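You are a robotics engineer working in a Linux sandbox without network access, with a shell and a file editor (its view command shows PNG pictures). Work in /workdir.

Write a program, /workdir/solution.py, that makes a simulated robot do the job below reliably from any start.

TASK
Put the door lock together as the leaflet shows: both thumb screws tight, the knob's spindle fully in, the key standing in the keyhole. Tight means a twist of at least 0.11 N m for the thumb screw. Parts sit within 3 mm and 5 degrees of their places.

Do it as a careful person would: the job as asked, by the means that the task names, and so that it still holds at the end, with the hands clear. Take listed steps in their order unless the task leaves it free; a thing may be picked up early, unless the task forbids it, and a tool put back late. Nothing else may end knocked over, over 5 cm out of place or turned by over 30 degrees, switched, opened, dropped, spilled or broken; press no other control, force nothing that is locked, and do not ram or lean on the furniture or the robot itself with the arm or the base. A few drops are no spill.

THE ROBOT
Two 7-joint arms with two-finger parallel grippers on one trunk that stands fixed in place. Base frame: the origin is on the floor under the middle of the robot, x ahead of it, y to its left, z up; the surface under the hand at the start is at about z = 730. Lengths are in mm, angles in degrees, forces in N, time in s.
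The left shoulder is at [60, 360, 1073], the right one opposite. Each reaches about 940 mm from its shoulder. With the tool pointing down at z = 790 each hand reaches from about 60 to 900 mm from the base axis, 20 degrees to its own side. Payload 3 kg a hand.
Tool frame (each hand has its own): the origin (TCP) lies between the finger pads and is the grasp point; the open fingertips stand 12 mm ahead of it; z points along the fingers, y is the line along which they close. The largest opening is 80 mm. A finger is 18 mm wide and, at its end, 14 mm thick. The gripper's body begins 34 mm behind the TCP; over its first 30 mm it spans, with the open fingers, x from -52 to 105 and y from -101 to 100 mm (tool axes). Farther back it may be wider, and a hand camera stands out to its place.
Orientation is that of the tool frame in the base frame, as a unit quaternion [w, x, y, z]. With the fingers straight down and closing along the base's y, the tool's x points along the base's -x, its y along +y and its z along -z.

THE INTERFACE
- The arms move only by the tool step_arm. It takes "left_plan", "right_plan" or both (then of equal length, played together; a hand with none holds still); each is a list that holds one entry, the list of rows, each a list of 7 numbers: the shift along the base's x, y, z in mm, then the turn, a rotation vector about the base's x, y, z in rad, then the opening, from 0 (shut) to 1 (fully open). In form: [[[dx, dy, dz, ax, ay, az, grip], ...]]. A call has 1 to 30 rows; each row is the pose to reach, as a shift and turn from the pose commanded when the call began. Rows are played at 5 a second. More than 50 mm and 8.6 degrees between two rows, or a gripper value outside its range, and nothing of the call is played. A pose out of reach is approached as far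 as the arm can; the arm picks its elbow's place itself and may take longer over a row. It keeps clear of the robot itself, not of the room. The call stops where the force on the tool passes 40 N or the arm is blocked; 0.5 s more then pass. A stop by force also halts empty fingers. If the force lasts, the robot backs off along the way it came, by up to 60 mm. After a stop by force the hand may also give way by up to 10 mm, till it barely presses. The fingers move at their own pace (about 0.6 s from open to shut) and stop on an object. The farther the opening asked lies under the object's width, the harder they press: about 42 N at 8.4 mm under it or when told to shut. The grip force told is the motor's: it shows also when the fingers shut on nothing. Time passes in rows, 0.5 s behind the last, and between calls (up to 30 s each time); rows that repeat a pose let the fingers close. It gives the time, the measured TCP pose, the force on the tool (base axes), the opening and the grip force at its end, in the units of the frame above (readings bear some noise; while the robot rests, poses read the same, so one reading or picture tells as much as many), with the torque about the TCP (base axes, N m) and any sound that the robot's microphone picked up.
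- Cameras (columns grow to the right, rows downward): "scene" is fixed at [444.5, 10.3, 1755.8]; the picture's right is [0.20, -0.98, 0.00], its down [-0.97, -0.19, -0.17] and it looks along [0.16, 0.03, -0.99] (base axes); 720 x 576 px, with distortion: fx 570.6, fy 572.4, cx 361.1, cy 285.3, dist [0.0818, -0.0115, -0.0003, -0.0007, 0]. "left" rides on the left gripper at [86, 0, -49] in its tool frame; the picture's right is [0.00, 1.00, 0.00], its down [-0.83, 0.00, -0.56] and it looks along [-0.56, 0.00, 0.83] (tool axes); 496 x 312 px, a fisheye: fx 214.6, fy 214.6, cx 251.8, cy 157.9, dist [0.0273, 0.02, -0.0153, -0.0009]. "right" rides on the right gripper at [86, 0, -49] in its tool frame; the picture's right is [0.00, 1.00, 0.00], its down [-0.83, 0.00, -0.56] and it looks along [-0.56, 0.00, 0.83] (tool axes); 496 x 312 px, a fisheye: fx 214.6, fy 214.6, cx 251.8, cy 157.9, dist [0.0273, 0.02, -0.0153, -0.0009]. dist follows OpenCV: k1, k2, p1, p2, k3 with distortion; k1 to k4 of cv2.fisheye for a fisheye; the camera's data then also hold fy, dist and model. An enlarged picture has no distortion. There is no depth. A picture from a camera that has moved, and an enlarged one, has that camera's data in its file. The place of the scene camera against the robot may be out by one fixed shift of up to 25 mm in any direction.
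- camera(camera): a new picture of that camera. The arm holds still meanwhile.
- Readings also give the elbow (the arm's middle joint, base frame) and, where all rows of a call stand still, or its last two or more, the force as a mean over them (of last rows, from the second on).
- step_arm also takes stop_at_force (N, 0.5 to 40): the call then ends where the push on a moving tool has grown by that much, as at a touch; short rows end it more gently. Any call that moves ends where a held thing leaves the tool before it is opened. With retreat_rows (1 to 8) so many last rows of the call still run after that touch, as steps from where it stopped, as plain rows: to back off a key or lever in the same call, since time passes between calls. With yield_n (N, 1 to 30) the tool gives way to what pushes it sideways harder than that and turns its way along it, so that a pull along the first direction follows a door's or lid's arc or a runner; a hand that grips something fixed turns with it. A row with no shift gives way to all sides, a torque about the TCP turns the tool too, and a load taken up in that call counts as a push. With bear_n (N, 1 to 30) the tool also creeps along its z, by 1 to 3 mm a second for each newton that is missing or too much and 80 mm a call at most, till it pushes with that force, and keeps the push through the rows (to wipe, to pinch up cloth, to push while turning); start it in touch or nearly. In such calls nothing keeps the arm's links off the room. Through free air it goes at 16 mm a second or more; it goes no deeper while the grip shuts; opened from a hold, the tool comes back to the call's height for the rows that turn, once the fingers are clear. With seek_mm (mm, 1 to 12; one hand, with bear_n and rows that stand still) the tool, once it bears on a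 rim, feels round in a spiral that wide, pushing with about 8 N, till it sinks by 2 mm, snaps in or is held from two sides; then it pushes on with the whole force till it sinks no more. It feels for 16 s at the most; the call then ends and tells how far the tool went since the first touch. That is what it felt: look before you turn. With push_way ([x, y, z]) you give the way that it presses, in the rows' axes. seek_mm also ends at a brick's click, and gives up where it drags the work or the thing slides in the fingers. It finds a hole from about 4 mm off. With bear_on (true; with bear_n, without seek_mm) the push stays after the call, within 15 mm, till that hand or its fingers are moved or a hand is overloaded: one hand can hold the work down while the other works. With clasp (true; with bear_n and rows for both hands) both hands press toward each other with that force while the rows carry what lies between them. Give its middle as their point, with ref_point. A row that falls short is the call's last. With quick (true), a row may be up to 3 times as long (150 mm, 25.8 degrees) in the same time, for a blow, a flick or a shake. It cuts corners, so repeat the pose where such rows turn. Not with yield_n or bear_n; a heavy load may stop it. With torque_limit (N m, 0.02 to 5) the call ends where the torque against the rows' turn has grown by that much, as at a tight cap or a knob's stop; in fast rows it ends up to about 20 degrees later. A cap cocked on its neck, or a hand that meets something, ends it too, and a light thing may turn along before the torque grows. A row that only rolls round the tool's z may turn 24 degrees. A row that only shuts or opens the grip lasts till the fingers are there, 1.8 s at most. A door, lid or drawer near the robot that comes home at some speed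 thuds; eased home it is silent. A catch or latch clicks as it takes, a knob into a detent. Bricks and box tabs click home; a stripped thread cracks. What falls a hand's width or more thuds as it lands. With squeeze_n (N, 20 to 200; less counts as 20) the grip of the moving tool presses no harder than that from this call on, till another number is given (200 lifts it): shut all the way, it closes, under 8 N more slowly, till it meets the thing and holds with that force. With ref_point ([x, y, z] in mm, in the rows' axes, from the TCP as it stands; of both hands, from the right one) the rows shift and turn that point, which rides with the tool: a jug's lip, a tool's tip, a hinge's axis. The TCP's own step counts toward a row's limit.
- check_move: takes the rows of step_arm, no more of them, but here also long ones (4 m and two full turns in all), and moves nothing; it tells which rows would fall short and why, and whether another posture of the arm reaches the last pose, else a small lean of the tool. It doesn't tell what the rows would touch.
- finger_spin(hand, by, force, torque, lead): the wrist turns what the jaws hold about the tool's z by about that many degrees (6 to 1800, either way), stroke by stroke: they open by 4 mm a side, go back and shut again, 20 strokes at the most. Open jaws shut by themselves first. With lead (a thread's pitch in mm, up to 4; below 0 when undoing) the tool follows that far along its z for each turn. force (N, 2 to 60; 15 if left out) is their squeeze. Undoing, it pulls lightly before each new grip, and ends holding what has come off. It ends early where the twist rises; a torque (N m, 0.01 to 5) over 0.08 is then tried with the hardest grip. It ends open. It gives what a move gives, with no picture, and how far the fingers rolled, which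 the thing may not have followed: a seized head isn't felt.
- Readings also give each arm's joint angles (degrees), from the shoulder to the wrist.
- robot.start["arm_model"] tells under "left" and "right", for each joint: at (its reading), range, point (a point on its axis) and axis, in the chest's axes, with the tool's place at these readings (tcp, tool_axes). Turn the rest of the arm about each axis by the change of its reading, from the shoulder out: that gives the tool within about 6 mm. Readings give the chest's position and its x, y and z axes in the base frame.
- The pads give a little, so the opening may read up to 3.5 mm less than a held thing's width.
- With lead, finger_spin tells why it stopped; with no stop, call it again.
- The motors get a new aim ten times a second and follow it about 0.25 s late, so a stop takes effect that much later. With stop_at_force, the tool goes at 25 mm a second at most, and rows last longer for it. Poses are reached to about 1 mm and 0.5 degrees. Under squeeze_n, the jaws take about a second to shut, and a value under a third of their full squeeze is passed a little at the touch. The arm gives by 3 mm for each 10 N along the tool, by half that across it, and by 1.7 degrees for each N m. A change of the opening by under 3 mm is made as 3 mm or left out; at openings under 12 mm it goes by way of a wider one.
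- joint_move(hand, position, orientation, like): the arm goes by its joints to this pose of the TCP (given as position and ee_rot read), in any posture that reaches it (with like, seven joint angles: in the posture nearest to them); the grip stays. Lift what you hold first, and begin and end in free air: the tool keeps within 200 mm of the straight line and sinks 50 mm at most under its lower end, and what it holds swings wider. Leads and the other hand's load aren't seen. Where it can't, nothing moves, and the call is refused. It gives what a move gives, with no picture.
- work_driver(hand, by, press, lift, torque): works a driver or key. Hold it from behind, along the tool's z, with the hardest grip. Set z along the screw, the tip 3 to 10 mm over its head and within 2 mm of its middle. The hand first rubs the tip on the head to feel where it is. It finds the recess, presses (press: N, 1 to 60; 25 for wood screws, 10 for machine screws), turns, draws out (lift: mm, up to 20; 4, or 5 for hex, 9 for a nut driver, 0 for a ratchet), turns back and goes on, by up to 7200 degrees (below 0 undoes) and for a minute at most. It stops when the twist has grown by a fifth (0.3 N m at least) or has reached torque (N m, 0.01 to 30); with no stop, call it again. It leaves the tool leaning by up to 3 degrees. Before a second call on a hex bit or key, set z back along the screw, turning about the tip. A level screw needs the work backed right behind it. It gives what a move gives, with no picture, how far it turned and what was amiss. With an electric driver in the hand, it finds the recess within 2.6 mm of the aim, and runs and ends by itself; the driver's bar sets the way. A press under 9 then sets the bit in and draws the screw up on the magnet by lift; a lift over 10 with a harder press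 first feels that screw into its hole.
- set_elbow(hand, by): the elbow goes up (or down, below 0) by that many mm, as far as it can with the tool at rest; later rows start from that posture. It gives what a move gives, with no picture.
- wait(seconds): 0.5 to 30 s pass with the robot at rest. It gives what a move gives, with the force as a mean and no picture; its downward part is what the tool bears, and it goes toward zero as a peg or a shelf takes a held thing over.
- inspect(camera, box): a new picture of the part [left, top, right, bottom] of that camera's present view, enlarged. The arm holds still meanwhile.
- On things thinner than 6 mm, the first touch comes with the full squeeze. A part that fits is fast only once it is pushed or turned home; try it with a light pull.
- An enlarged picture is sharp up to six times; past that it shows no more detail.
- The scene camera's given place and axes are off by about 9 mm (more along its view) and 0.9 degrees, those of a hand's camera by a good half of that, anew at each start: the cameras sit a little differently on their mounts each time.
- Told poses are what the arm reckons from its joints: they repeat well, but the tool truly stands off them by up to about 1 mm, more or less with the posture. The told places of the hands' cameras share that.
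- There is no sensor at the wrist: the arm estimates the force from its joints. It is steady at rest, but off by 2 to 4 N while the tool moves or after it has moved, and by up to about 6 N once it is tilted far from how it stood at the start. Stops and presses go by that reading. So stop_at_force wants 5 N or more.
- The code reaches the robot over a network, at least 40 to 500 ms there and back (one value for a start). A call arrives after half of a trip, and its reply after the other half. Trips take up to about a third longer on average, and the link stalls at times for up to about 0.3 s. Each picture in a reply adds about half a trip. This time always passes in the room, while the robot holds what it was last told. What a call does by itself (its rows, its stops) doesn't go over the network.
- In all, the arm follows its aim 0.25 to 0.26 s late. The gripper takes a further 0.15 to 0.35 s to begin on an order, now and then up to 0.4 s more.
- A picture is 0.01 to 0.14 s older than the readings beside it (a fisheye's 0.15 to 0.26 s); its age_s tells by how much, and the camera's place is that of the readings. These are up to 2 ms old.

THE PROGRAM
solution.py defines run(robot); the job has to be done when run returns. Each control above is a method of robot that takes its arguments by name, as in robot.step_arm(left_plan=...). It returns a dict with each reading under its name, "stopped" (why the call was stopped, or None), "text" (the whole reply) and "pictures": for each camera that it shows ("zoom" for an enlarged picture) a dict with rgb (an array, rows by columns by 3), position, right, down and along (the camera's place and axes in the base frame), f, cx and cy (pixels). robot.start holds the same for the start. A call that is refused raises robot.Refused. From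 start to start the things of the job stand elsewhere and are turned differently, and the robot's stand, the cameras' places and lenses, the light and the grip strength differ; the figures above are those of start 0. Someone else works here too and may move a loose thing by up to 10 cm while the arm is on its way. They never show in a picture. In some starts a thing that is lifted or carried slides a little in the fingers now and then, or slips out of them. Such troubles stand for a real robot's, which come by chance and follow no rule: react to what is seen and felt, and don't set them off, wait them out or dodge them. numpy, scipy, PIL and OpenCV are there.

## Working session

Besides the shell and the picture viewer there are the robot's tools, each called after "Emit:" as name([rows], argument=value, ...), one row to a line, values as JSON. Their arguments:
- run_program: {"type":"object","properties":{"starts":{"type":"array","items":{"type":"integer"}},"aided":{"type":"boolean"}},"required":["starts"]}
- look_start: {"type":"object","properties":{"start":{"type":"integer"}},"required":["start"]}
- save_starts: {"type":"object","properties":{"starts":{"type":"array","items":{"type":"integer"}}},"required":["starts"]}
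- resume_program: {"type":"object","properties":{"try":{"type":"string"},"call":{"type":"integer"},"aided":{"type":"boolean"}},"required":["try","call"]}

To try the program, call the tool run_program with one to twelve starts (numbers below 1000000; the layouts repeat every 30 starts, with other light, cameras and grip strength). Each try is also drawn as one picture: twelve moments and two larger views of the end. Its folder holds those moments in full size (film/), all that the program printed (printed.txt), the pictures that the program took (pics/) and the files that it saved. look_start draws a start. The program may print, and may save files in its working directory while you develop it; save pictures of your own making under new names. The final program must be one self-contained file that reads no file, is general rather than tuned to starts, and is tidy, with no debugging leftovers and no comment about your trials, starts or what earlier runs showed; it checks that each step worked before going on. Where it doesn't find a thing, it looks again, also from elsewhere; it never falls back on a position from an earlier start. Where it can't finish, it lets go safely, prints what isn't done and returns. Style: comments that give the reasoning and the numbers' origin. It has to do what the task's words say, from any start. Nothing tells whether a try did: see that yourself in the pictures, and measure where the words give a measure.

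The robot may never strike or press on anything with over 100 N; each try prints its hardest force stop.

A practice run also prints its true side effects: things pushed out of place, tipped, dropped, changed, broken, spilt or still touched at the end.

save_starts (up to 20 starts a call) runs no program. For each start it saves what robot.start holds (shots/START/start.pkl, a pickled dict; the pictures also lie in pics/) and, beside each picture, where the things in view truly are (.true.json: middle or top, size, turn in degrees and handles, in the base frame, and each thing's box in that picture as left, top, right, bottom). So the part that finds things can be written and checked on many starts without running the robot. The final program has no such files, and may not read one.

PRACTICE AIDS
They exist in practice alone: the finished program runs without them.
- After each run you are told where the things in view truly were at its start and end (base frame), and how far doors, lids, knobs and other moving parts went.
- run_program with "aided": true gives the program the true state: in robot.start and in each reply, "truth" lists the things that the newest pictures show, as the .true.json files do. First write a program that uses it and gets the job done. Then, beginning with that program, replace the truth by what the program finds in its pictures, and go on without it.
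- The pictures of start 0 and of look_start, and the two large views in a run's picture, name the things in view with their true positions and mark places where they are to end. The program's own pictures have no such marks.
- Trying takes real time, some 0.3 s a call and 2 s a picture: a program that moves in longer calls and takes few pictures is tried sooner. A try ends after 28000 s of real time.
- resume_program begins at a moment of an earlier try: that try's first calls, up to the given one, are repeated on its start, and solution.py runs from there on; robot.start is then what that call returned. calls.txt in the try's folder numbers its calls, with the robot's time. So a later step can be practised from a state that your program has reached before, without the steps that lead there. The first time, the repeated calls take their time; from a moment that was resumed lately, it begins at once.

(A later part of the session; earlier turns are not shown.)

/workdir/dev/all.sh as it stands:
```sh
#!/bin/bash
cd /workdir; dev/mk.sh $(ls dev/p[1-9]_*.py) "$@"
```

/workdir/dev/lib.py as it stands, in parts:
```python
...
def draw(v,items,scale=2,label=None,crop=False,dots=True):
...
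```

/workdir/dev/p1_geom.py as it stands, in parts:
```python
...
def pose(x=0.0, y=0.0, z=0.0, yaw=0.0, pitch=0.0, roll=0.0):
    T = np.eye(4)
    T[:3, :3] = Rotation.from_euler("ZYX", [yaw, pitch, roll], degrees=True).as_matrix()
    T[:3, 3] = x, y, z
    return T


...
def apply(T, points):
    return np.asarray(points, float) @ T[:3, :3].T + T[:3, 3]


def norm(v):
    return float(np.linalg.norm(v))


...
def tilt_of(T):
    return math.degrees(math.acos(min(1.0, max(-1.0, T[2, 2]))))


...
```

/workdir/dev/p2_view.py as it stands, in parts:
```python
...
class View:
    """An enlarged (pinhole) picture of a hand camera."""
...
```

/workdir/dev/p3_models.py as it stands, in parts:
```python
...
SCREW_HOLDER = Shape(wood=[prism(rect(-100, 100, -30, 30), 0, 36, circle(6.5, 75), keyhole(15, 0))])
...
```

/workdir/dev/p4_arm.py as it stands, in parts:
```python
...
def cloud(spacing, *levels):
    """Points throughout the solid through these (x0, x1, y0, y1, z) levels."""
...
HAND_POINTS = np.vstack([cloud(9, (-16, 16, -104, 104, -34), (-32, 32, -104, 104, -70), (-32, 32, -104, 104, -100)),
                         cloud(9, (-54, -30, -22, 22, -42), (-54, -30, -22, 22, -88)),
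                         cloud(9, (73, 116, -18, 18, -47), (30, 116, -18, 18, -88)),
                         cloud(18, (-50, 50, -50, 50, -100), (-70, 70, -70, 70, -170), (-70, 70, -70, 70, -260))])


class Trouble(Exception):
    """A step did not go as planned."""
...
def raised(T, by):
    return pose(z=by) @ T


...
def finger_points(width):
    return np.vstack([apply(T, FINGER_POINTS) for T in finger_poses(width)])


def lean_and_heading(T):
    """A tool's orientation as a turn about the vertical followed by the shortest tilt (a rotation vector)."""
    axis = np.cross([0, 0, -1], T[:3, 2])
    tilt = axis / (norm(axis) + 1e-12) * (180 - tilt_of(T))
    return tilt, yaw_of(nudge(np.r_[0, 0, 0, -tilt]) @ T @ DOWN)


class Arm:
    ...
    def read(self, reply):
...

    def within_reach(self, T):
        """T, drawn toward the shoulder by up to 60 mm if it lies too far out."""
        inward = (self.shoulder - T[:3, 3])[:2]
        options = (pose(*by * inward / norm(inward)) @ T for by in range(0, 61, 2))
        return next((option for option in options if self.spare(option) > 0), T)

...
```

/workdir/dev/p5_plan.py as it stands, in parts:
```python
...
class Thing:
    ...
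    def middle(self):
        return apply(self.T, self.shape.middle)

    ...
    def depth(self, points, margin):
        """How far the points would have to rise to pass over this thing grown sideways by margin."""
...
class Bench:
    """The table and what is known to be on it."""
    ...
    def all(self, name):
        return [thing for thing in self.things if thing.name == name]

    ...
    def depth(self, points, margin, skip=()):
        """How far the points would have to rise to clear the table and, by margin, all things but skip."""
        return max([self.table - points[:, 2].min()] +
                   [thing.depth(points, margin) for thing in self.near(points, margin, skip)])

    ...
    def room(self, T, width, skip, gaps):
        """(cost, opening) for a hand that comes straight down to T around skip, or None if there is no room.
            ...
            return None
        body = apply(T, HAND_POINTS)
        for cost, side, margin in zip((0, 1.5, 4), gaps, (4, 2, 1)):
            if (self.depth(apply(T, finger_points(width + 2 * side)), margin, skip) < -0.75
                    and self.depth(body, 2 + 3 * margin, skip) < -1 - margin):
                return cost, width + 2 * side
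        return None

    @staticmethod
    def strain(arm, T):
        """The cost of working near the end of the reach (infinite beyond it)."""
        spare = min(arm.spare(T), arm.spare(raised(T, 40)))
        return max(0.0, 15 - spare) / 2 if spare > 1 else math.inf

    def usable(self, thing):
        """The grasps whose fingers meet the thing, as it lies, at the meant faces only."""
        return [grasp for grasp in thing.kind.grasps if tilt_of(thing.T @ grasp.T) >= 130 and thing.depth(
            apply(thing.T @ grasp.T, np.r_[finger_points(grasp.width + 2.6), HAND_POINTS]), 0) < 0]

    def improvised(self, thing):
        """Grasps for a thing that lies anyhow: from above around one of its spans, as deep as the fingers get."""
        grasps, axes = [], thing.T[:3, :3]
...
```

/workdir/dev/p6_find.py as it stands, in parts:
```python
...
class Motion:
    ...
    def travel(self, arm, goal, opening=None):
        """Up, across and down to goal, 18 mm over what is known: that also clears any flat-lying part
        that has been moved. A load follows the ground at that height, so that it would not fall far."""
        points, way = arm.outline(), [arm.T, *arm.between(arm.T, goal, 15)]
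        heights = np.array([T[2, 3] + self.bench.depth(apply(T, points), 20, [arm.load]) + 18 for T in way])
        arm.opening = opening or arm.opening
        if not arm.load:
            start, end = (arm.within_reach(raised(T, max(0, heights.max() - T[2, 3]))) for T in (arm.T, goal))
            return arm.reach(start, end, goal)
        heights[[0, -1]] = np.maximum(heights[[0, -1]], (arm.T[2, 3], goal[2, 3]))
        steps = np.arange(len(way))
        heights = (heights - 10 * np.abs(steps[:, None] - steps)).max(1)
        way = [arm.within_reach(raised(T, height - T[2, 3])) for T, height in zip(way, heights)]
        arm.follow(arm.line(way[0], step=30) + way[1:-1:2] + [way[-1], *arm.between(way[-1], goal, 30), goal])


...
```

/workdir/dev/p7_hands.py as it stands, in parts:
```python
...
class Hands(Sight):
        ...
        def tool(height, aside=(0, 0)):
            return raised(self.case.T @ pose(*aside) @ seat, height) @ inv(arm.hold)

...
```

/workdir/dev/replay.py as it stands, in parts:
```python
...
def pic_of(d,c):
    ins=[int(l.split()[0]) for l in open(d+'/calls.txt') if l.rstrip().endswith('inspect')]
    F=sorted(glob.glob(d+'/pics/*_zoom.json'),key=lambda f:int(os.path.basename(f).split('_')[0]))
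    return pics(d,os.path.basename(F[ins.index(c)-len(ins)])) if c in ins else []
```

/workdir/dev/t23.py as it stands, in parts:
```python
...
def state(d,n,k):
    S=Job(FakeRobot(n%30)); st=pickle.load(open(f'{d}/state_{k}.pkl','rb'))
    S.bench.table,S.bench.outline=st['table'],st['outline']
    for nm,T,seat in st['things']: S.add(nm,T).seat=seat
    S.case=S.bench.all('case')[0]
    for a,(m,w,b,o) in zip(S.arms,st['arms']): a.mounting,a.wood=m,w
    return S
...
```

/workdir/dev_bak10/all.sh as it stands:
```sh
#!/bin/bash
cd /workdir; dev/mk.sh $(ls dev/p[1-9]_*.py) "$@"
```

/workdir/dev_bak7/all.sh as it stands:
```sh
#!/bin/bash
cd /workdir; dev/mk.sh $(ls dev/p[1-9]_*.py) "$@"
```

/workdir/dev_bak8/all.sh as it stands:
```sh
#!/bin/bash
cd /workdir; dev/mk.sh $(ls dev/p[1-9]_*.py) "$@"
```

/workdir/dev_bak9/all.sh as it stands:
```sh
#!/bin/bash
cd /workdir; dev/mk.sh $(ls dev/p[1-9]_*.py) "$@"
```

View /workdir/out/h.png

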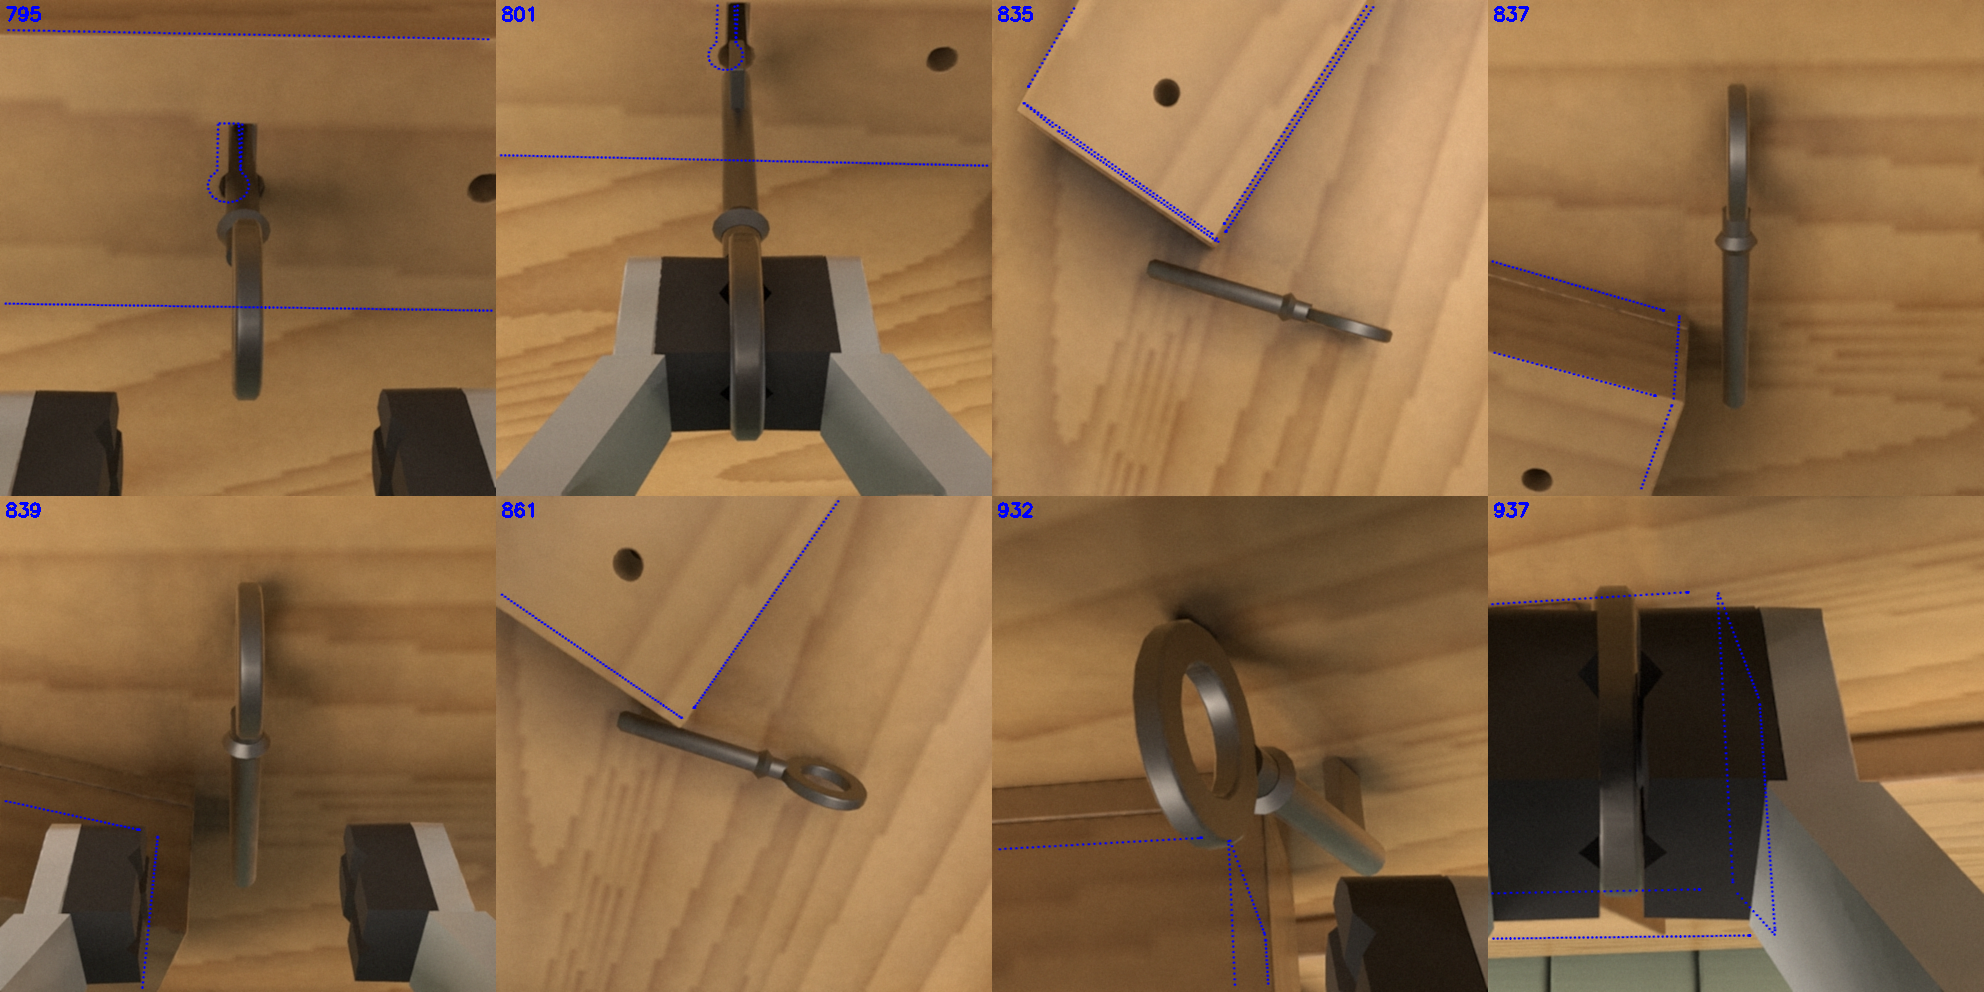

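```bash
cd /workdir; cat > dev/t46.py <<'E'
exec(open('/workdir/dev/t23.py').read().split("if __name__")[0])
d='/workdir/runs/039_start151'; S=state(d,151,11); H=S.bench.all('screw holder')[0]; arm=S.arms[1]
H.T=H.T@pose(-2.8,0.9,0,0.7)
ims=[]
for c in (924,925,928,930,932,937,940):
    for p in pic_of(d,c):
        v=View(p,arm); 
        print(c,'tool',v.tool[:3,3],'lean',np.round(np.r_[lean_and_heading(v.tool)]),'depth body',H.depth(apply(v.tool,HAND_POINTS),0), 'fingers',H.depth(apply(v.tool,finger_points(40)),0))
        ims.append(draw(v,[(SCREW_HOLDER,H.T)],1,c))
ims=(ims+[0*ims[0]]*6)[:6]
cv2.imwrite('/workdir/out/h.png',np.vstack([np.hstack(ims[:3]),np.hstack(ims[3:6])]))
E
OMP_NUM_THREADS=1 python3 dev/t46.py; grep -n -E 'c9(2[5-9]|3[0-9]|4[0-5])\]' runs/039_start151/log.txt | grep -v '  fit' | cut -c1-250; cat runs/039_start151/printed.txt | tail
```

```text
928 tool [ 659.45 -167.63  886.77] lean [ -0.  -0.  -0. 107.] depth body -168.40441774299973 fingers -1000.0
930 tool [ 618.56 -168.95  865.68] lean [-13. -21.  -0. -31.] depth body -1000.0 fingers -1000.0
932 tool [ 618.2  -170.12  779.59] lean [-13. -21.  -0. -30.] depth body -1000.0 fingers -1000.0
937 tool [ 619.29 -168.68  765.61] lean [-13. -20.  -0. -30.] depth body -1000.0 fingers -1000.0
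940 tool [ 633.95 -523.24  799.24] lean [-31.  56.   0.  61.] depth body -1000.0 fingers -1000.0
1094:[1771s c928] examined key [ 661.32 -173.69  742.36] -> [ 661.69 -174.85  743.89] tilt 89 s 0.64
1095:[1771s c928] found again key [ 661.69 -174.85  743.89] tilt 89
1096:[1771s c928]     truth [661.0, -175.0, 743.0] tilt 88 off 1.1
1097:[1771s c928] == key right cost 21.7 at [ 662. -175.  744.] tilt 89 grasp [-5.14  8.2  81.04] [-66. -16.  -0.  71.] 15.415144604805704 2.5 wind 9
1103:[1799s c937] set_down key [ 585. -478.  732.] tilt 58
1107:[1818s c945] find again key [ 609.88 -497.6   752.67]
Trying again: injected drop.
Trying again: injected drop.
Trying again: injected drop.
Trying again: injected drop.
Trying again: injected drop.
Trying again: the fingers closed to 7.6 mm, not on the key.
Trying again: the fingers closed to 7.6 mm, not on the key.
Trying again: the fingers closed to 7.6 mm, not on the key.
The lock is put together.
```

View /workdir/out/h.png

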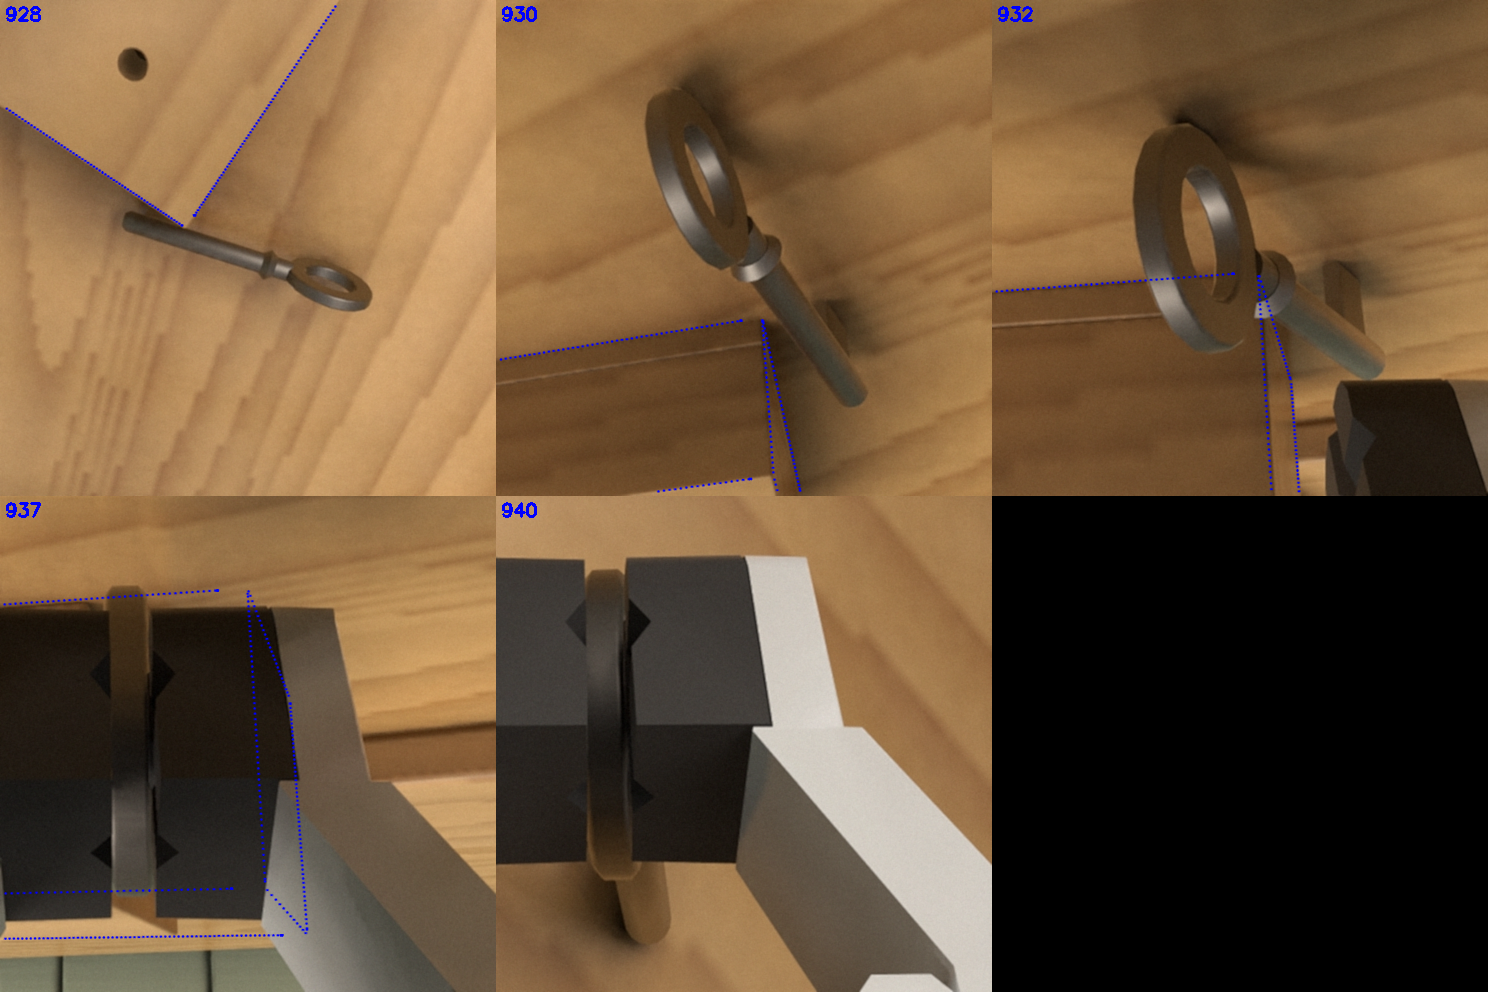

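```bash
cd /workdir; rm -rf dev_bak11; mkdir dev_bak11; cp dev/p*.py dev_bak11/; cat dev/t8.py; cat dev/t42.py; nproc; grep -n "strain" dev/p*.py
```

```text
# plan simulator: found things (cached), perfect hands
exec(open('/workdir/dev/lib.py').read())
OUT=[]
def log(*a): pass
def save_state(*a): pass
class Sim(Job):
    def confirm(s,name,sightings,thing=None,sides=1): return sightings[0][1]
    def take(s,thing,move):
        move.arm.T=thing.T@move.grasp.T; move.arm.load,move.arm.hold=thing,inv(move.grasp.T); s.t=thing
        OUT.append(f"{thing.name.split()[-1][:3] if 'bolt' not in thing.name else thing.name[:4]}{move.arm.name[0].upper()}{move.cost:.0f}")
    def set_down(s,move): s.settle(move.arm.load,move.goal); OUT[-1]+='>(%d,%d)'%tuple(move.arm.load.middle[:2]); move.arm.load=None
    def insert(s,move,seat): move.arm.load.T=s.case.T@seat
    def let_go(s,arm,*a): arm.load=None
    def check_lock(s,*a): pass
    def locate(s,*a): return True
    def review(s,*a): return True
    def check_spindle(s,*a): pass
    def tighten(s,screw):
        screw.seat=pose(*screw.seat[:2,3],HOME); screw.T=s.case.T@screw.seat; return True
Arm.look=lambda *a: []
def found(n):
    S=Sim(FakeRobot(n)); f=f'/workdir/dev/cal/found{n}.pkl'
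    if not os.path.exists(f):
        V=survey(n)
        for a,v in zip(S.arms,(V[0],V[-1])): a.mounting,a.wood=v.arm.mounting,v.arm.wood
        for v in V: v.arm=S.arms[v.arm.name=='right']
        S.case=S.add('case',S.find_case(V)[0]); S.find_parts(V)
        pickle.dump((S.bench.outline,[(t.name,t.T) for t in S.bench.things]),open(f,'wb'))
    S.bench.outline,th=pickle.load(open(f,'rb')); S.bench.things=[]
    for name,T in th: S.add(name,T)
    S.case=S.bench.all('case')[0]; return S
if __name__=='__main__':
  for n in map(int,sys.argv[1:]):
    S=found(n); t0=time.time(); OUT.clear()
    try: S.persist(S.make_room); S.assemble()
    except Stuck as e: OUT.append(f'STUCK {e}')
    print(n,' '.join(OUT),f'[{time.time()-t0:.0f}s]',flush=True)
# whole recovery on the fallen-part scenes
exec(open('/workdir/dev/t40.py').read())
import collections
RNG=np.random.default_rng(0)
class Sim3(Sim):
    def take(s,thing,move):
        for a in s.arms: a.load=None
        Sim.take(s,thing,move); OUT[-1]=f"[t{tilt_of(thing.T):.0f} {move.arm.name[0].upper()} g{move.grasp.cost:.0f} w{move.grasp.width:.0f}"
    def set_down(s,move):
        t=move.arm.load; s.settle(t,settle_on(s.bench,t,move.goal,RNG,300) if tilt_of(move.goal)>1 else move.goal); OUT[-1]+=f' rel{tilt_of(move.goal):.0f}]'; move.arm.load=None
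        if tilt_of(t.T)<4: t.T=pose(*t.T[:2,3],730,yaw_of(t.T))
    def offer(s,arm):
        x, y, _ = inv(arm.hold)[:3, 2]
        arm.load.T = pose(640, 0, s.bench.table + 230, -100 * arm.side - math.degrees(math.atan2(y, x))); OUT[-1]+=' offer]'
h=int(sys.argv[1]); SC=pickle.load(open(f'/workdir/dev/cal/scenes{h}.pkl','rb')); bad=collections.Counter(); tot=collections.Counter(); B=[]
only=list(map(int,sys.argv[2:]))
for i,sc in enumerate(SC):
    if only and i not in only: continue
    if os.environ.get("HARD") and i not in pickle.load(open(f"/workdir/dev/cal/hard{h}.pkl","rb")): continue
    S,t=load(sc,Sim3); OUT.clear(); t0=time.time(); tot[t.name]+=1
    for o in S.bench.all(t.name):
        if o is not t and o.seat is None: o.seat=inv(S.case.T)@o.T
    S.settle=lambda thing,T: setattr(thing,'T',T)
    try: S.persist(S.install,*STEPS[sc['step']])
    except Stuck as e: OUT.append(f'STUCK {e} t{tilt_of(t.T):.0f}'); bad[t.name]+=1
    print(h,i,sc['n'],t.name,len(OUT),' '.join(OUT[:4]+OUT[4:][-1:]),f'{time.time()-t0:.0f}s',flush=True)
print({k:f'{bad[k]}/{tot[k]}' for k in tot})
2
dev/p5_plan.py:176:    def strain(arm, T):
dev/p5_plan.py:236:                strains = [math.inf if arm.load else self.strain(arm, thing.T @ grasp.T) for arm in self.arms]
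dev/p5_plan.py:237:                room = min(strains) < math.inf and self.room(thing.T @ grasp.T, grasp.width, [thing], (4.5, 3, 2))
dev/p5_plan.py:239:                    moves += [Move(grasp.cost + room[0] + strain + self.whim(), arm, grasp, room[1])
dev/p5_plan.py:240:                              for arm, strain in zip(self.arms, strains) if strain < math.inf]
dev/p5_plan.py:250:            strain = self.strain(arm, T)
dev/p5_plan.py:251:            room = strain < math.inf and self.room(T, grasp.width, [thing, *gone], (1.5, 1.2, 1))
dev/p5_plan.py:253:                options.append((strain + room[0] + 0.6 * drop, drop))
dev/p5_plan.py:353:                cost = ending.cost + self.strain(ending.arm, T @ ending.grasp.T)
```

```bash
cd /workdir; python3 - <<'E'
import re
def sub(f,a,b):
    s=open(f).read(); assert s.count(a)==1,(f,a,s.count(a)); open(f,'w').write(s.replace(a,b))
sub('dev/p4_arm.py','''                         cloud(18, (-50, 50, -50, 50, -100), (-70, 70, -70, 70, -170), (-70, 70, -70, 70, -260))])
''','''                         cloud(18, (-50, 50, -50, 50, -100), (-70, 70, -70, 70, -170), (-70, 70, -70, 70, -260))])
# The underside of the wrist's joint, about its middle.
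WRIST_POINTS = cloud(16, (-32, 32, -32, 32, -54), (-64, 64, -64, 64, -25))
''')
sub('dev/p4_arm.py','''    def within_reach(self, T):
''','''    def wrist(self, T):
        """Points of the wrist. It lies on the robot's side of the tool's axis, and so hangs low in an outward lean."""
        behind = T[:3, 3] - 207 * T[:3, 2]
        inward = (self.shoulder - behind) * [1, 1, 0]
        inward -= (inward @ T[:3, 2]) * T[:3, 2]
        return WRIST_POINTS + behind + 88 * inward / (norm(inward) + 1e-9)

    def within_reach(self, T):
''')
sub('dev/p5_plan.py','''    @staticmethod
    def strain(arm, T):
        """The cost of working near the end of the reach (infinite beyond it)."""
        spare = min(arm.spare(T), arm.spare(raised(T, 40)))
        return max(0.0, 15 - spare) / 2 if spare > 1 else math.inf
''','''    def strain(self, arm, T):
        """The cost of working near the end of the reach; infinite beyond it, or where a leaning wrist has no room."""
        spare = min(arm.spare(T), arm.spare(raised(T, 40)))
        if spare < 1 or (tilt_of(T) < 155 and self.depth(arm.wrist(T), 10) > -12):
            return math.inf
        return max(0.0, 15 - spare) / 2
''')
sub('dev/p6_find.py','''        heights = np.array([T[2, 3] + self.bench.depth(apply(T, points), 20, [arm.load]) + 18 for T in way])
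''','''        heights = np.array([T[2, 3] + self.bench.depth(np.r_[apply(T, points), arm.wrist(T)], 20, [arm.load]) + 18
                            for T in way])
''')
E
mkdir -p /tmp/old/dev; (OMP_NUM_THREADS=1 python3 dev/t8.py $(seq 0 14) > out/t8a.txt 2>&1 &) ; OMP_NUM_THREADS=1 timeout 560 python3 dev/t8.py $(seq 15 29) > out/t8b.txt 2>&1; cat out/t8a.txt out/t8b.txt
```

```text
0 casL0>(648,90) deadL2 levL2 levL2 levL4 latcL4 folL2 sprR5 covR8>(756,-304) covR0 scrL0 scrL0 knoL0 keyR0 [4s]
1 casR0>(672,45) deadL2 levL2 levL2 levL2 latcL4 folR2 sprL3 covR0 scrR0 scrR0 knoL0 keyR0 [3s]
2 casR0>(660,15) deadL4 levL4 levL7 levL8 latcL4 folR2 sprR9>(758,-18) sprR3 covR0 scrL0 scrR0 knoL0 keyR0 [6s]
3 casL0>(708,0) deadL2 levL2 levL2 levL2 latcL4 folL2 sprL3 covR6 scrL0 scrL0 knoR0 keyR0 [3s]
4 casL0>(636,-30) deadL2 levL2 levL6 levL9 latcL4 folL2 sprL12>(774,40) sprL4 covR0 scrR0 scrR0 knoR0 keyR0 [6s]
5 casL0>(648,-75) deadR2 levL2 levL2 levL4 latcL4 folL7>(754,-20) folR2 sprR5 covR0 scrR0 scrR0 knoR0 keyR0 [5s]
6 casL0>(660,60) deadL6 levL2 levL2 levL2 latcL4 folL2 sprL3 covR8>(816,44) covL0 scrL0 scrL0 knoR0 keyR0 [4s]
7 deadL4 levL2 levL2 levL8 latcL4 folR2 sprL9>(756,10) sprR3 covR0 scrR0 scrR0 knoR0 keyR0 [6s]
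8 latcL1>(546,102) casL0>(684,15) deadL2 levL2 levL2 levL2 latcL4 folL2 sprR9>(786,-78) sprR3 covR0 scrL0 scrL0 knoR0 keyR0 [5s]
9 latcL1>(684,212) folL2>(594,-148) casL0>(660,15) deadL4 levL2 levL2 levL2 latcL4 folR2 sprR3 covR0 scrL0 scrR0 knoR0 keyR0 [7s]
10 casL0>(684,0) deadL4 levL2 levL2 levL2 latcL4 folL9>(774,70) folL2 sprR12>(774,-80) sprR3 covR6>(804,-80) covR0 scrR0 scrR0 knoR0 keyR0 [6s]
11 casL0>(648,75) deadL4 levL10 levL8 levL8 latcL6 folL7>(726,-2) folR2 sprR10>(546,-62) sprR3 covR0 scrL0 scrL0 knoR0 keyL0 [19s]
12 casR0>(648,15) deadR2 levL2 levL2 levL6 latcL4>(666,160) latcR4 folL2 sprR3 covR0 scrR0 scrR0 knoR0 keyR0 [4s]
13 casL0>(636,105) deadL2 levL7 levL6 levL6 latcL4 folL9>(742,88) folL2 sprR3 covR7 scrL0 scrL0 knoR0 keyL0 [5s]
14 casL0>(684,15) deadR6 levL5 levL6 levL6 latcR4 folL2 sprL3 covR0 scrR0 scrR0 knoR0 keyR0 [4s]
15 deadL2>(636,268) casR2>(660,60) deadL4 levL10 levL8 levL8 latcL7>(696,178) latcL4 folL2 sprL3 covR0 scrL0 scrL0 knoR8 keyL0 [11s]
16 casL0>(660,60) deadL15>(696,270) deadL2 levL2 levL2 levL2 latcL4 folL2 sprL3 covR0 scrL0 scrL0 knoR0 keyL0 [5s]
17 casR0>(684,-30) deadL2 levL2 levL2 levL6 latcL4 folL7>(724,130) folL2 sprL3 covR4 scrL0 scrL0 knoR0 keyR0 [5s]
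18 casR0>(636,45) deadL6 levL2 levL7 levL7 latcL6>(604,192) latcR4 folL2 sprR3 covR0 scrR0 scrR0 knoL0 keyR0 [4s]
19 covL8>(684,318) sprL2>(774,48) casL0>(636,90) deadL6 levL3 levL4 levL6 latcL5>(774,138) latcL4 folL2 sprL3 covL0 scrL0 scrL0 knoR0 keyR0 [6s]
20 knoR1>(694,-112) casL0>(648,75) deadL4 levL2 levL2 levL2 latcL4>(634,248) latcR4 folL2 sprR3 covR10>(754,-352) covR0 scrL0 scrR0 knoR0 keyR0 [6s]
21 casR0>(672,30) deadL6 levL2 levL2 levL2 latcR17>(786,130) latcL4 folL8>(786,130) folL2 sprR3 covR2 scrR0 scrR0 knoR0 keyR0 [5s]
22 deadL3>(608,220) casL0>(672,-45) deadL2 levL2 levL2 levL2 latcL4 folL2 sprR8>(758,-140) sprR3 covR0 scrR0 scrR0 knoR0 keyR0 [6s]
23 casR1>(648,75) deadL2 levL2 levL2 levL2 latcL4 folL2 sprL3 covR0 scrL0 scrR0 knoL0 keyR0 [4s]
24 casL0>(684,15) deadL2 levL2 levL2 levL2 latcL4 folL2 sprR9>(758,-80) sprR3 covR0 scrR0 scrR0 knoR6 keyR0 [5s]
25 casL0>(624,120) deadL2 levL2 levL4 levL6 latcL12>(786,140) latcL4 folL2 sprL8>(756,200) sprL3 covR0 scrL0 scrL0 knoL4 keyL0 [6s]
26 covR4>(818,-344) casL2>(672,45) deadL2 levL2 levL2 levL2 latcL4 folR2 sprR5 covR0 scrL0 scrL0 knoR0 keyR0 [5s]
27 covR13>(866,-376) deadR12>(776,44) deadR2 levL2 levL2 levL2 latcL4>(686,164) latcR4 folL2 sprL17>(746,44) sprL3 covR5 scrR0 scrR0 knoR0 keyR0 [7s]
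28 casL0>(636,120) deadL2 levL2 levL2 levL2 latcL4 folL9>(756,140) folL2 sprL3 covR5 scrL0 scrL0 knoL0 keyL0 [6s]
29 folL1>(544,8) casL0>(672,45) deadL2 levL2 levL2 levL2 latcL4 folL2 sprL3 covR2 scrL0 scrR0 knoR0 keyR0 [6s]
```

```bash
cd /workdir; cat > dev/t47.py <<'E'
# how low the wrist gets in the plans; OLD=1 ignores it
src=open('/workdir/dev/t8.py').read()
exec(src.split("if __name__")[0])
if os.environ.get('OLD'):
    def strain(s,arm,T):
        spare = min(arm.spare(T), arm.spare(raised(T, 40)))
        return max(0.0, 15 - spare) / 2 if spare > 1 else math.inf
    Bench.strain=strain
exec("if __name__"+src.split("if __name__")[1])
E
(OLD=1 OMP_NUM_THREADS=1 python3 dev/t47.py $(seq 0 14) > out/t8c.txt 2>&1 &) ; OLD=1 OMP_NUM_THREADS=1 timeout 560 python3 dev/t47.py $(seq 15 29) > out/t8d.txt 2>&1; diff <(cat out/t8a.txt out/t8b.txt | sed 's/ \[.*//') <(cat out/t8c.txt out/t8d.txt | sed 's/ \[.*//'); ls -la dev/cal/scenes* dev/cal/hard*; ls out/*t42* 2>/dev/null
```

```text
14,15d13
< 13 casL0>(636,105) deadL2 levL7 levL6 levL6 latcL4 folL9>(742,88) folL2 sprR3 covR7 scrL0 scrL0 knoR0 keyL0
< 14 casL0>(684,15) deadR6 levL5 levL6 levL6 latcR4 folL2 sprL3 covR0 scrR0 scrR0 knoR0 keyR0
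-rw-r--r-- 1 agent agent     43 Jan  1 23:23 dev/cal/hard0.pkl
-rw-r--r-- 1 agent agent     42 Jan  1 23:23 dev/cal/hard1.pkl
-rw-r--r-- 1 agent agent 223828 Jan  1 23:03 dev/cal/scenes0.pkl
-rw-r--r-- 1 agent agent 224405 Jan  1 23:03 dev/cal/scenes1.pkl
```

```bash
cd /workdir; (OMP_NUM_THREADS=1 python3 dev/t42.py 0 > out/t42_0.txt 2>&1 &) ; OMP_NUM_THREADS=1 timeout 570 python3 dev/t42.py 1 > out/t42_1.txt 2>&1; wc -l out/t42_*.txt; grep STUCK out/t42_*.txt; tail -3 out/t42_0.txt out/t42_1.txt
```

```text
  275 out/t42_0.txt
  243 out/t42_1.txt
  518 total
out/t42_0.txt:0 5 0 lever 1 STUCK no hand can bring the lever to its place t0 2s
out/t42_0.txt:0 197 16 lever 1 STUCK no hand can bring the lever to its place t17 10s
out/t42_0.txt:0 204 16 spring 1 STUCK no hand can bring the spring to its place t164 3s
out/t42_0.txt:0 214 16 key 1 STUCK no hand can bring the key to its place t82 1s
out/t42_0.txt:0 245 20 lever 1 STUCK no hand can bring the lever to its place t180 2s
out/t42_0.txt:0 247 20 lever 1 STUCK no hand can bring the lever to its place t24 1s
out/t42_1.txt:1 113 9 thumb screw 1 STUCK no hand can bring the thumb screw to its place t124 2s
out/t42_1.txt:1 114 9 thumb screw 1 STUCK no hand can bring the thumb screw to its place t90 2s
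out/t42_1.txt:1 124 11 lever 1 STUCK no hand can bring the lever to its place t158 2stail: option used in invalid context -- 3
```

View /workdir/start0/pics/000_scene.png

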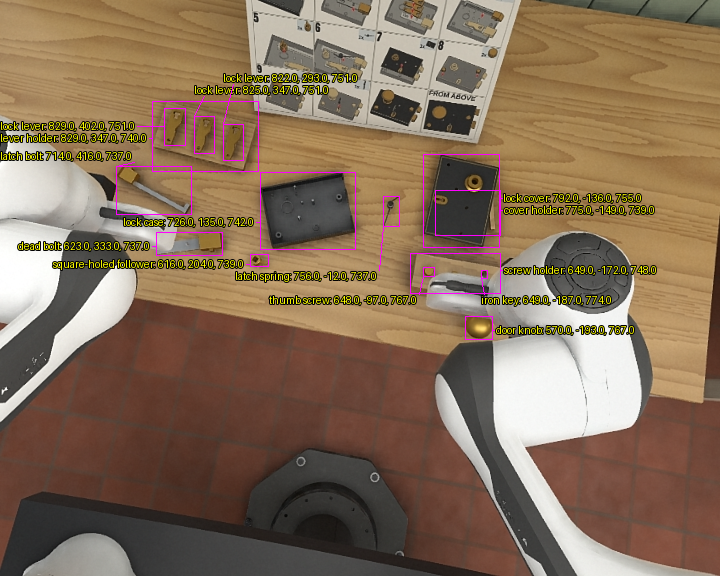

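View /workdir/out/l0.png

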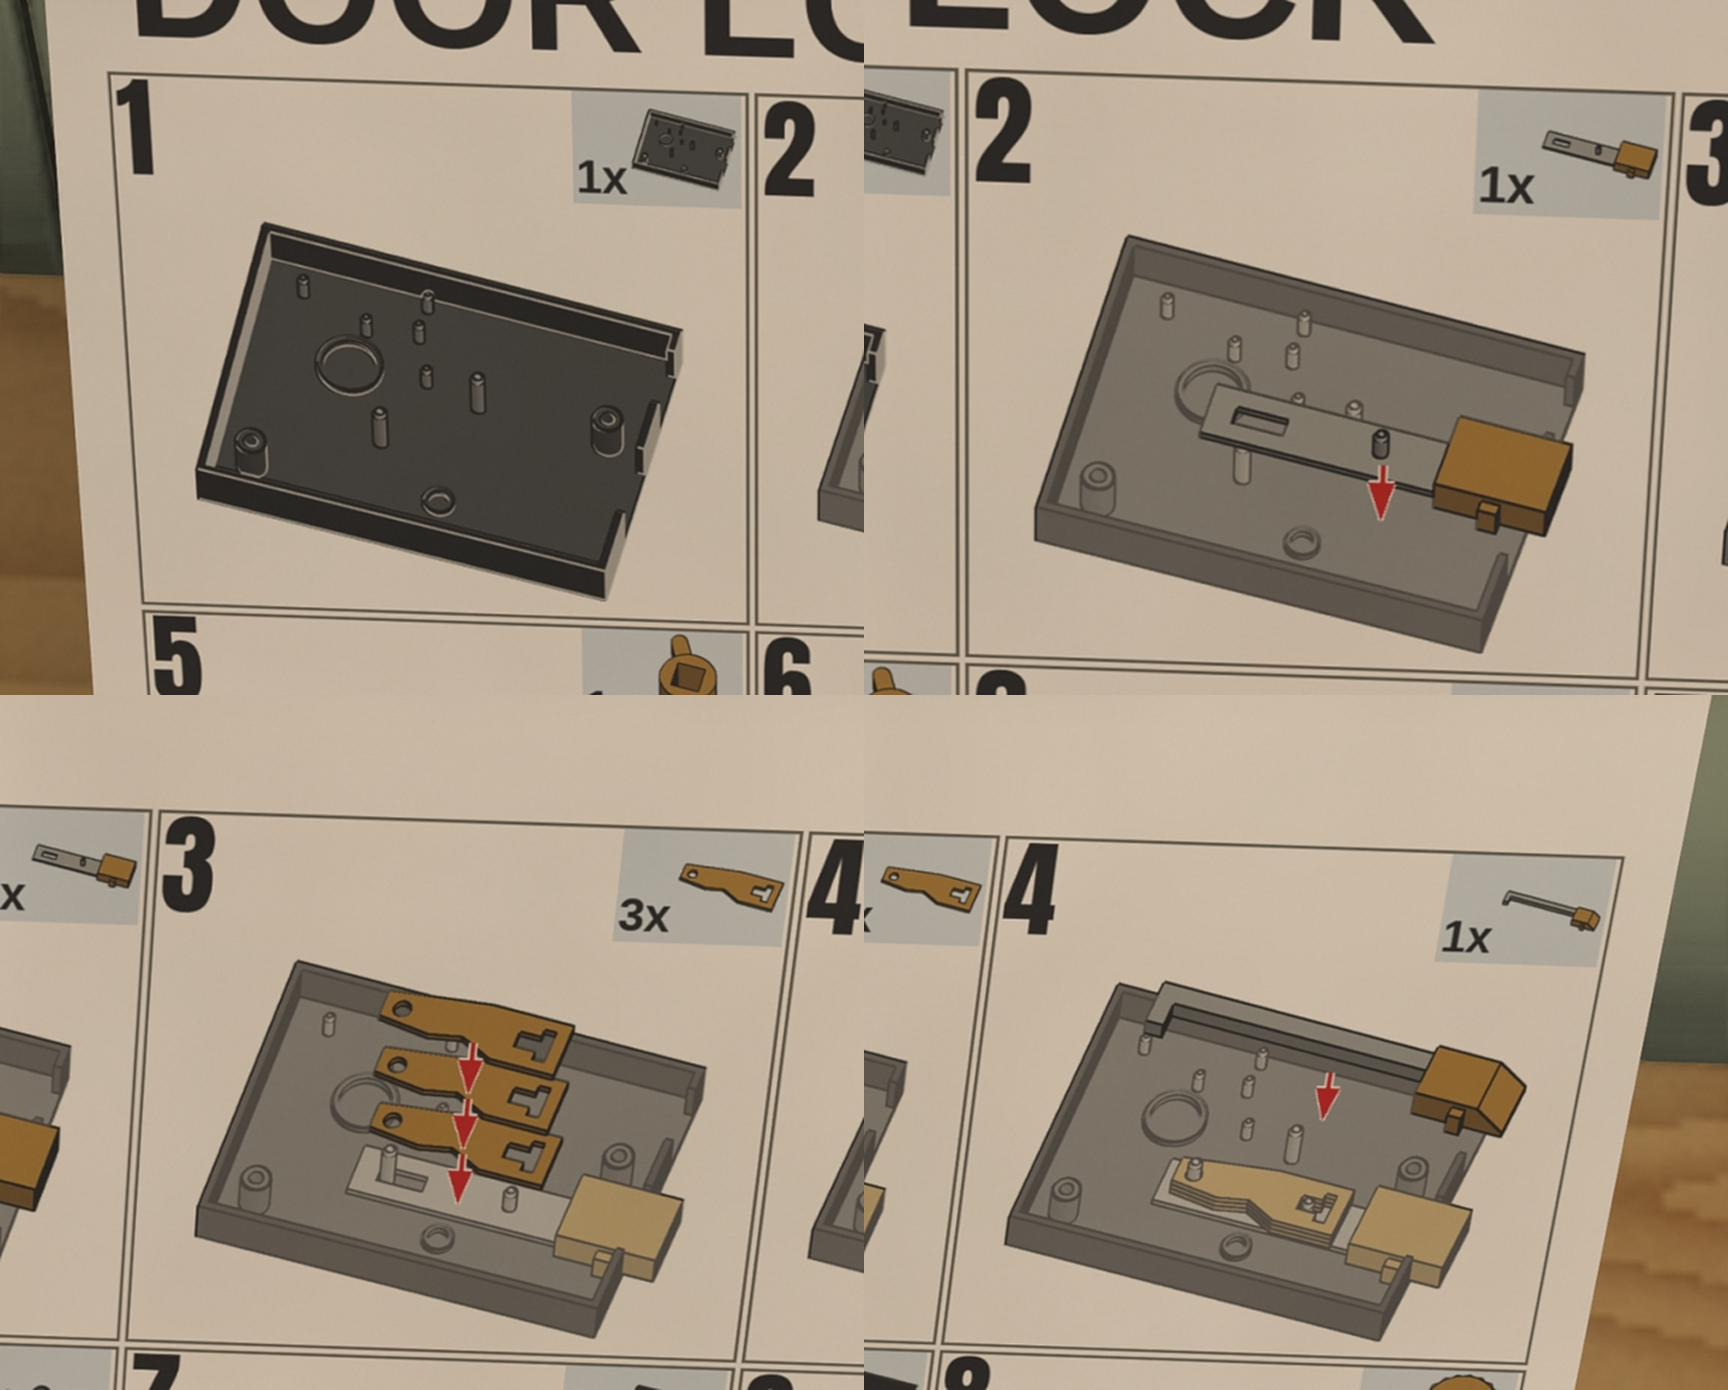

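```bash
cd /workdir; awk 'length($0)>120 {print FILENAME":"FNR": "$0}' dev/p*.py; dev/all.sh; python3 -m pyflakes solution.py 2>&1 | head; python3 - <<'E'
import ast,re,collections
s=open('/workdir/solution.py').read(); t=ast.parse(s)
names=collections.Counter(re.findall(r'[A-Za-z_]\w*',s))
for n in ast.walk(t):
    if isinstance(n,(ast.FunctionDef,ast.ClassDef)) and names[n.name]<2: print('unused',n.name)
    if isinstance(n,ast.Name) and isinstance(n.ctx,ast.Store) and names[n.id]<2: print('unused',n.id)
    if isinstance(n,ast.Attribute) and isinstance(n.ctx,ast.Store):
        if not any(isinstance(m,ast.Attribute) and m.attr==n.attr and isinstance(m.ctx,ast.Load) for m in ast.walk(t)): print('attr',n.attr)
    if isinstance(n,ast.FunctionDef):
        loads={m.id for m in ast.walk(n) if isinstance(m,ast.Name) and isinstance(m.ctx,ast.Load)}
        for m in ast.walk(n):
            if isinstance(m,ast.Name) and isinstance(m.ctx,ast.Store) and m.id not in loads and m.id!='_': print('local',n.name,m.id)
        for a in n.args.args:
            if a.arg not in loads and a.arg!='self': print('arg',n.name,a.arg)
        if not ast.get_docstring(n) and n.end_lineno-n.lineno>6: print('nodoc',n.name,n.end_lineno-n.lineno)
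E
```

```text
dev/p2_view.py:192:             uv = moved[:, :2] * np.float32(view.f / 2) / np.maximum(moved[:, 2:], 1) + np.float32(view.centre / 2)[:, None]
dev/p2_view.py:218:     fits = [measure(shape, fit.T @ pose(yaw=turn), views, (0.4, 0.4, 0.4, 0.5, 0.8, 18), others, fit.T, 4) for turn in turns]
dev/p2_view.py:262:         tables.append((view, back, middle, scale, rim, sliding_window_view(maps, (2 * span + 1,) * 2, (1, 2)), shifts + span))
dev/p3_models.py:40:     [(42.5, -3.35), (50.5, -3.35), (50.5, -6.6), (55.25, -6.6), (55.25, 6.6), (50.5, 6.6), (50.5, 3.35), (42.5, 3.35)])])
dev/p3_models.py:62: SCREW = Shape(brass=[lathe([(1.5, 0), (2.25, 1), (2.25, 9)], n=14), lathe([(5.6, 9), (8.05, 11), (8.05, 18.55), (7.07, 20)])])
dev/p4_arm.py:216:         uv = np.clip(rays / radius * bent * [lens["f"], lens["fy"]] + [lens["cx"], lens["cy"]], 0, lens["rgb"].shape[1::-1])
dev/p4_arm.py:235:         return [self.window(np.clip(low + (tile + 0.5) * size / counts, (-1.2, -0.7), (1.2, 0.7)), max(*size / counts / 2, 0.19))
dev/p5_plan.py:36:     def __init__(self, name, shape, grasps=(), keys=((0, 0, 0),), drops=(0,), turns=(0,), axis=None, spans=(), lies=None):
dev/p5_plan.py:71:                                    [(heading, abs(wrap(heading - 10, 180)) / 30) for heading in np.arange(0, 360, 22.5)]),
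dev/p5_plan.py:74:     Kind("cover", COVER, pinches([(*HUB, 6.3, 25.2, 0)], [(67 + turn + off, off ** 2 / 100 + extra) for turn, extra in ((180, 0), (0, 1))
dev/p5_plan.py:195:             lines = [line for line in (around if across is None else (axes[:, across], -axes[:, across])) if abs(line[2]) < 0.46]
dev/p5_plan.py:205:                 held = length * np.mean((np.abs(aside) < 9) & (np.abs(off) < 2) & (ahead > -6) & (ahead < (10 if across is None else 12.5)))
dev/p5_plan.py:212:         """The last resort: any level pinch whose pads meet the thing opposite each other, well within the cone of friction."""
dev/p5_plan.py:217:             for aside, deep in itertools.product(np.arange(local[:, 0].min() - 5, local[:, 0].max() + 6, 4), (2, 3.5, 5, 8, 12)):
dev/p5_plan.py:283:                             and not self.covers(thing, T) and not (self.reserved and self.reserved.depth(shadow, 0) > 0)):
dev/p5_plan.py:312:         cost = np.maximum(130 - free, 0) + np.maximum(far - 620, 0) / 2 + np.linalg.norm(spots - thing.middle[:2], axis=1) / 15
dev/p5_plan.py:347:             ending = len(endings) < 24 and self.cheapest(thing, [Move(grasp.cost, arm, grasp, 0)], seats, thing.kind.drops)
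dev/p5_plan.py:377:             spare = min(798 - np.linalg.norm(apply(T, grips)[:, :2] - arm.shoulder[:2], axis=1).max() for arm in self.arms)
dev/p5_plan.py:379:                 ranked.append((max(0, 30 - spare) / 3 + (T is not case.T) * (4 + norm(T[:2, 3] - case.T[:2, 3]) / 100), T))
dev/p5_plan.py:386:             cramped = {thing: max(0, 135 - d.min()) / 4 if d[:2].min() > 112 else math.inf for thing, d in apart.items()}
dev/p6_find.py:14: SLOTS = {"screw holder": [("thumb screw", pose(-75, 0, 27)), ("thumb screw", pose(-30, 0, 27)), ("key", pose(15, 0, 6))],
dev/p6_find.py:46:     mask = cv2.morphologyEx(cv2.morphologyEx(mask, cv2.MORPH_OPEN, np.ones((thinnest,) * 2)), cv2.MORPH_CLOSE, np.ones((3, 3)))
dev/p6_find.py:67:     corner, other = sorted(max(zip(hull, np.roll(hull, -1, 0)), key=lambda side: side[0][1] - side[1][1]), key=lambda end: end[0])
dev/p6_find.py:146:                 [(FINGER_SHADE, arm.T @ T) for arm in self.arms if skip and arm.load is skip for T in finger_poses(arm.width)])
dev/p6_find.py:205:             self.travel(arm, pose(*(np.array([x, arm.side * y, self.bench.table + 400]) - apply(T, MOUNT[:3, 3]))) @ T, OPEN)
dev/p6_find.py:229:             pads = [(view, measure(shape, np.eye(4), [view], (1, 1, 1.5, 0.3, 0.3, 0.3), frame=MOUNT)) for view, shape in shots]
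dev/p6_find.py:291:             guesses = [T @ pose(yaw=turn) for _, T, _ in self.sightings(chart, name, [(pose(), LEVEL)], 3) for turn in (0, 180)]
dev/p6_find.py:352:         """Whether what shows at T is another part of the same kind: two cannot lie nearer than about their thickness."""
dev/p6_find.py:379:         around = np.array([(*(middle[:2] + offset), bench.table + z) for offset in circle(extent, n=8) for z in (0, 35)])
dev/p6_find.py:397:             fits = [max(fit, measure(shape, fit.T, views, spread, others), key=merit) for fit in sorted(fits, key=merit)[-keep:]]
dev/p6_find.py:403:         # Views from far-apart postures disagree by up to a millimetre, so each is judged after a small shift of its own.
dev/p6_find.py:405:         return Fit(best.T, sum(fit.support * fit.count for fit in alone) / (sum(fit.count for fit in alone) + 1), None, best.count)
dev/p7_hands.py:170:             if landed:  # pictures and arm together can miss by more than the 0.7 mm of play; this may drag the case a little
dev/p8_job.py:46:         move = (thing.kind.lies is None and self.bench.detour(thing, [held], thing.middle)) or self.bench.righting(thing, [held])
dev/p8_job.py:117:         if any(cover.depth(thing.points, 0) > 0 for thing in bench.things if thing.name in LOOSE and thing is not cover):
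dev/p8_job.py:225:         part = next(thing for thing in self.bench.all(name) if thing.seat is not None and thing not in self.fitted.values())
python3.13: No module named pyflakes
nodoc run 9
nodoc __init__ 27
nodoc __init__ 11
nodoc __init__ 13
nodoc read 8
nodoc find_case 7
nodoc find_again 8
nodoc merit 7
nodoc guesses 8
```

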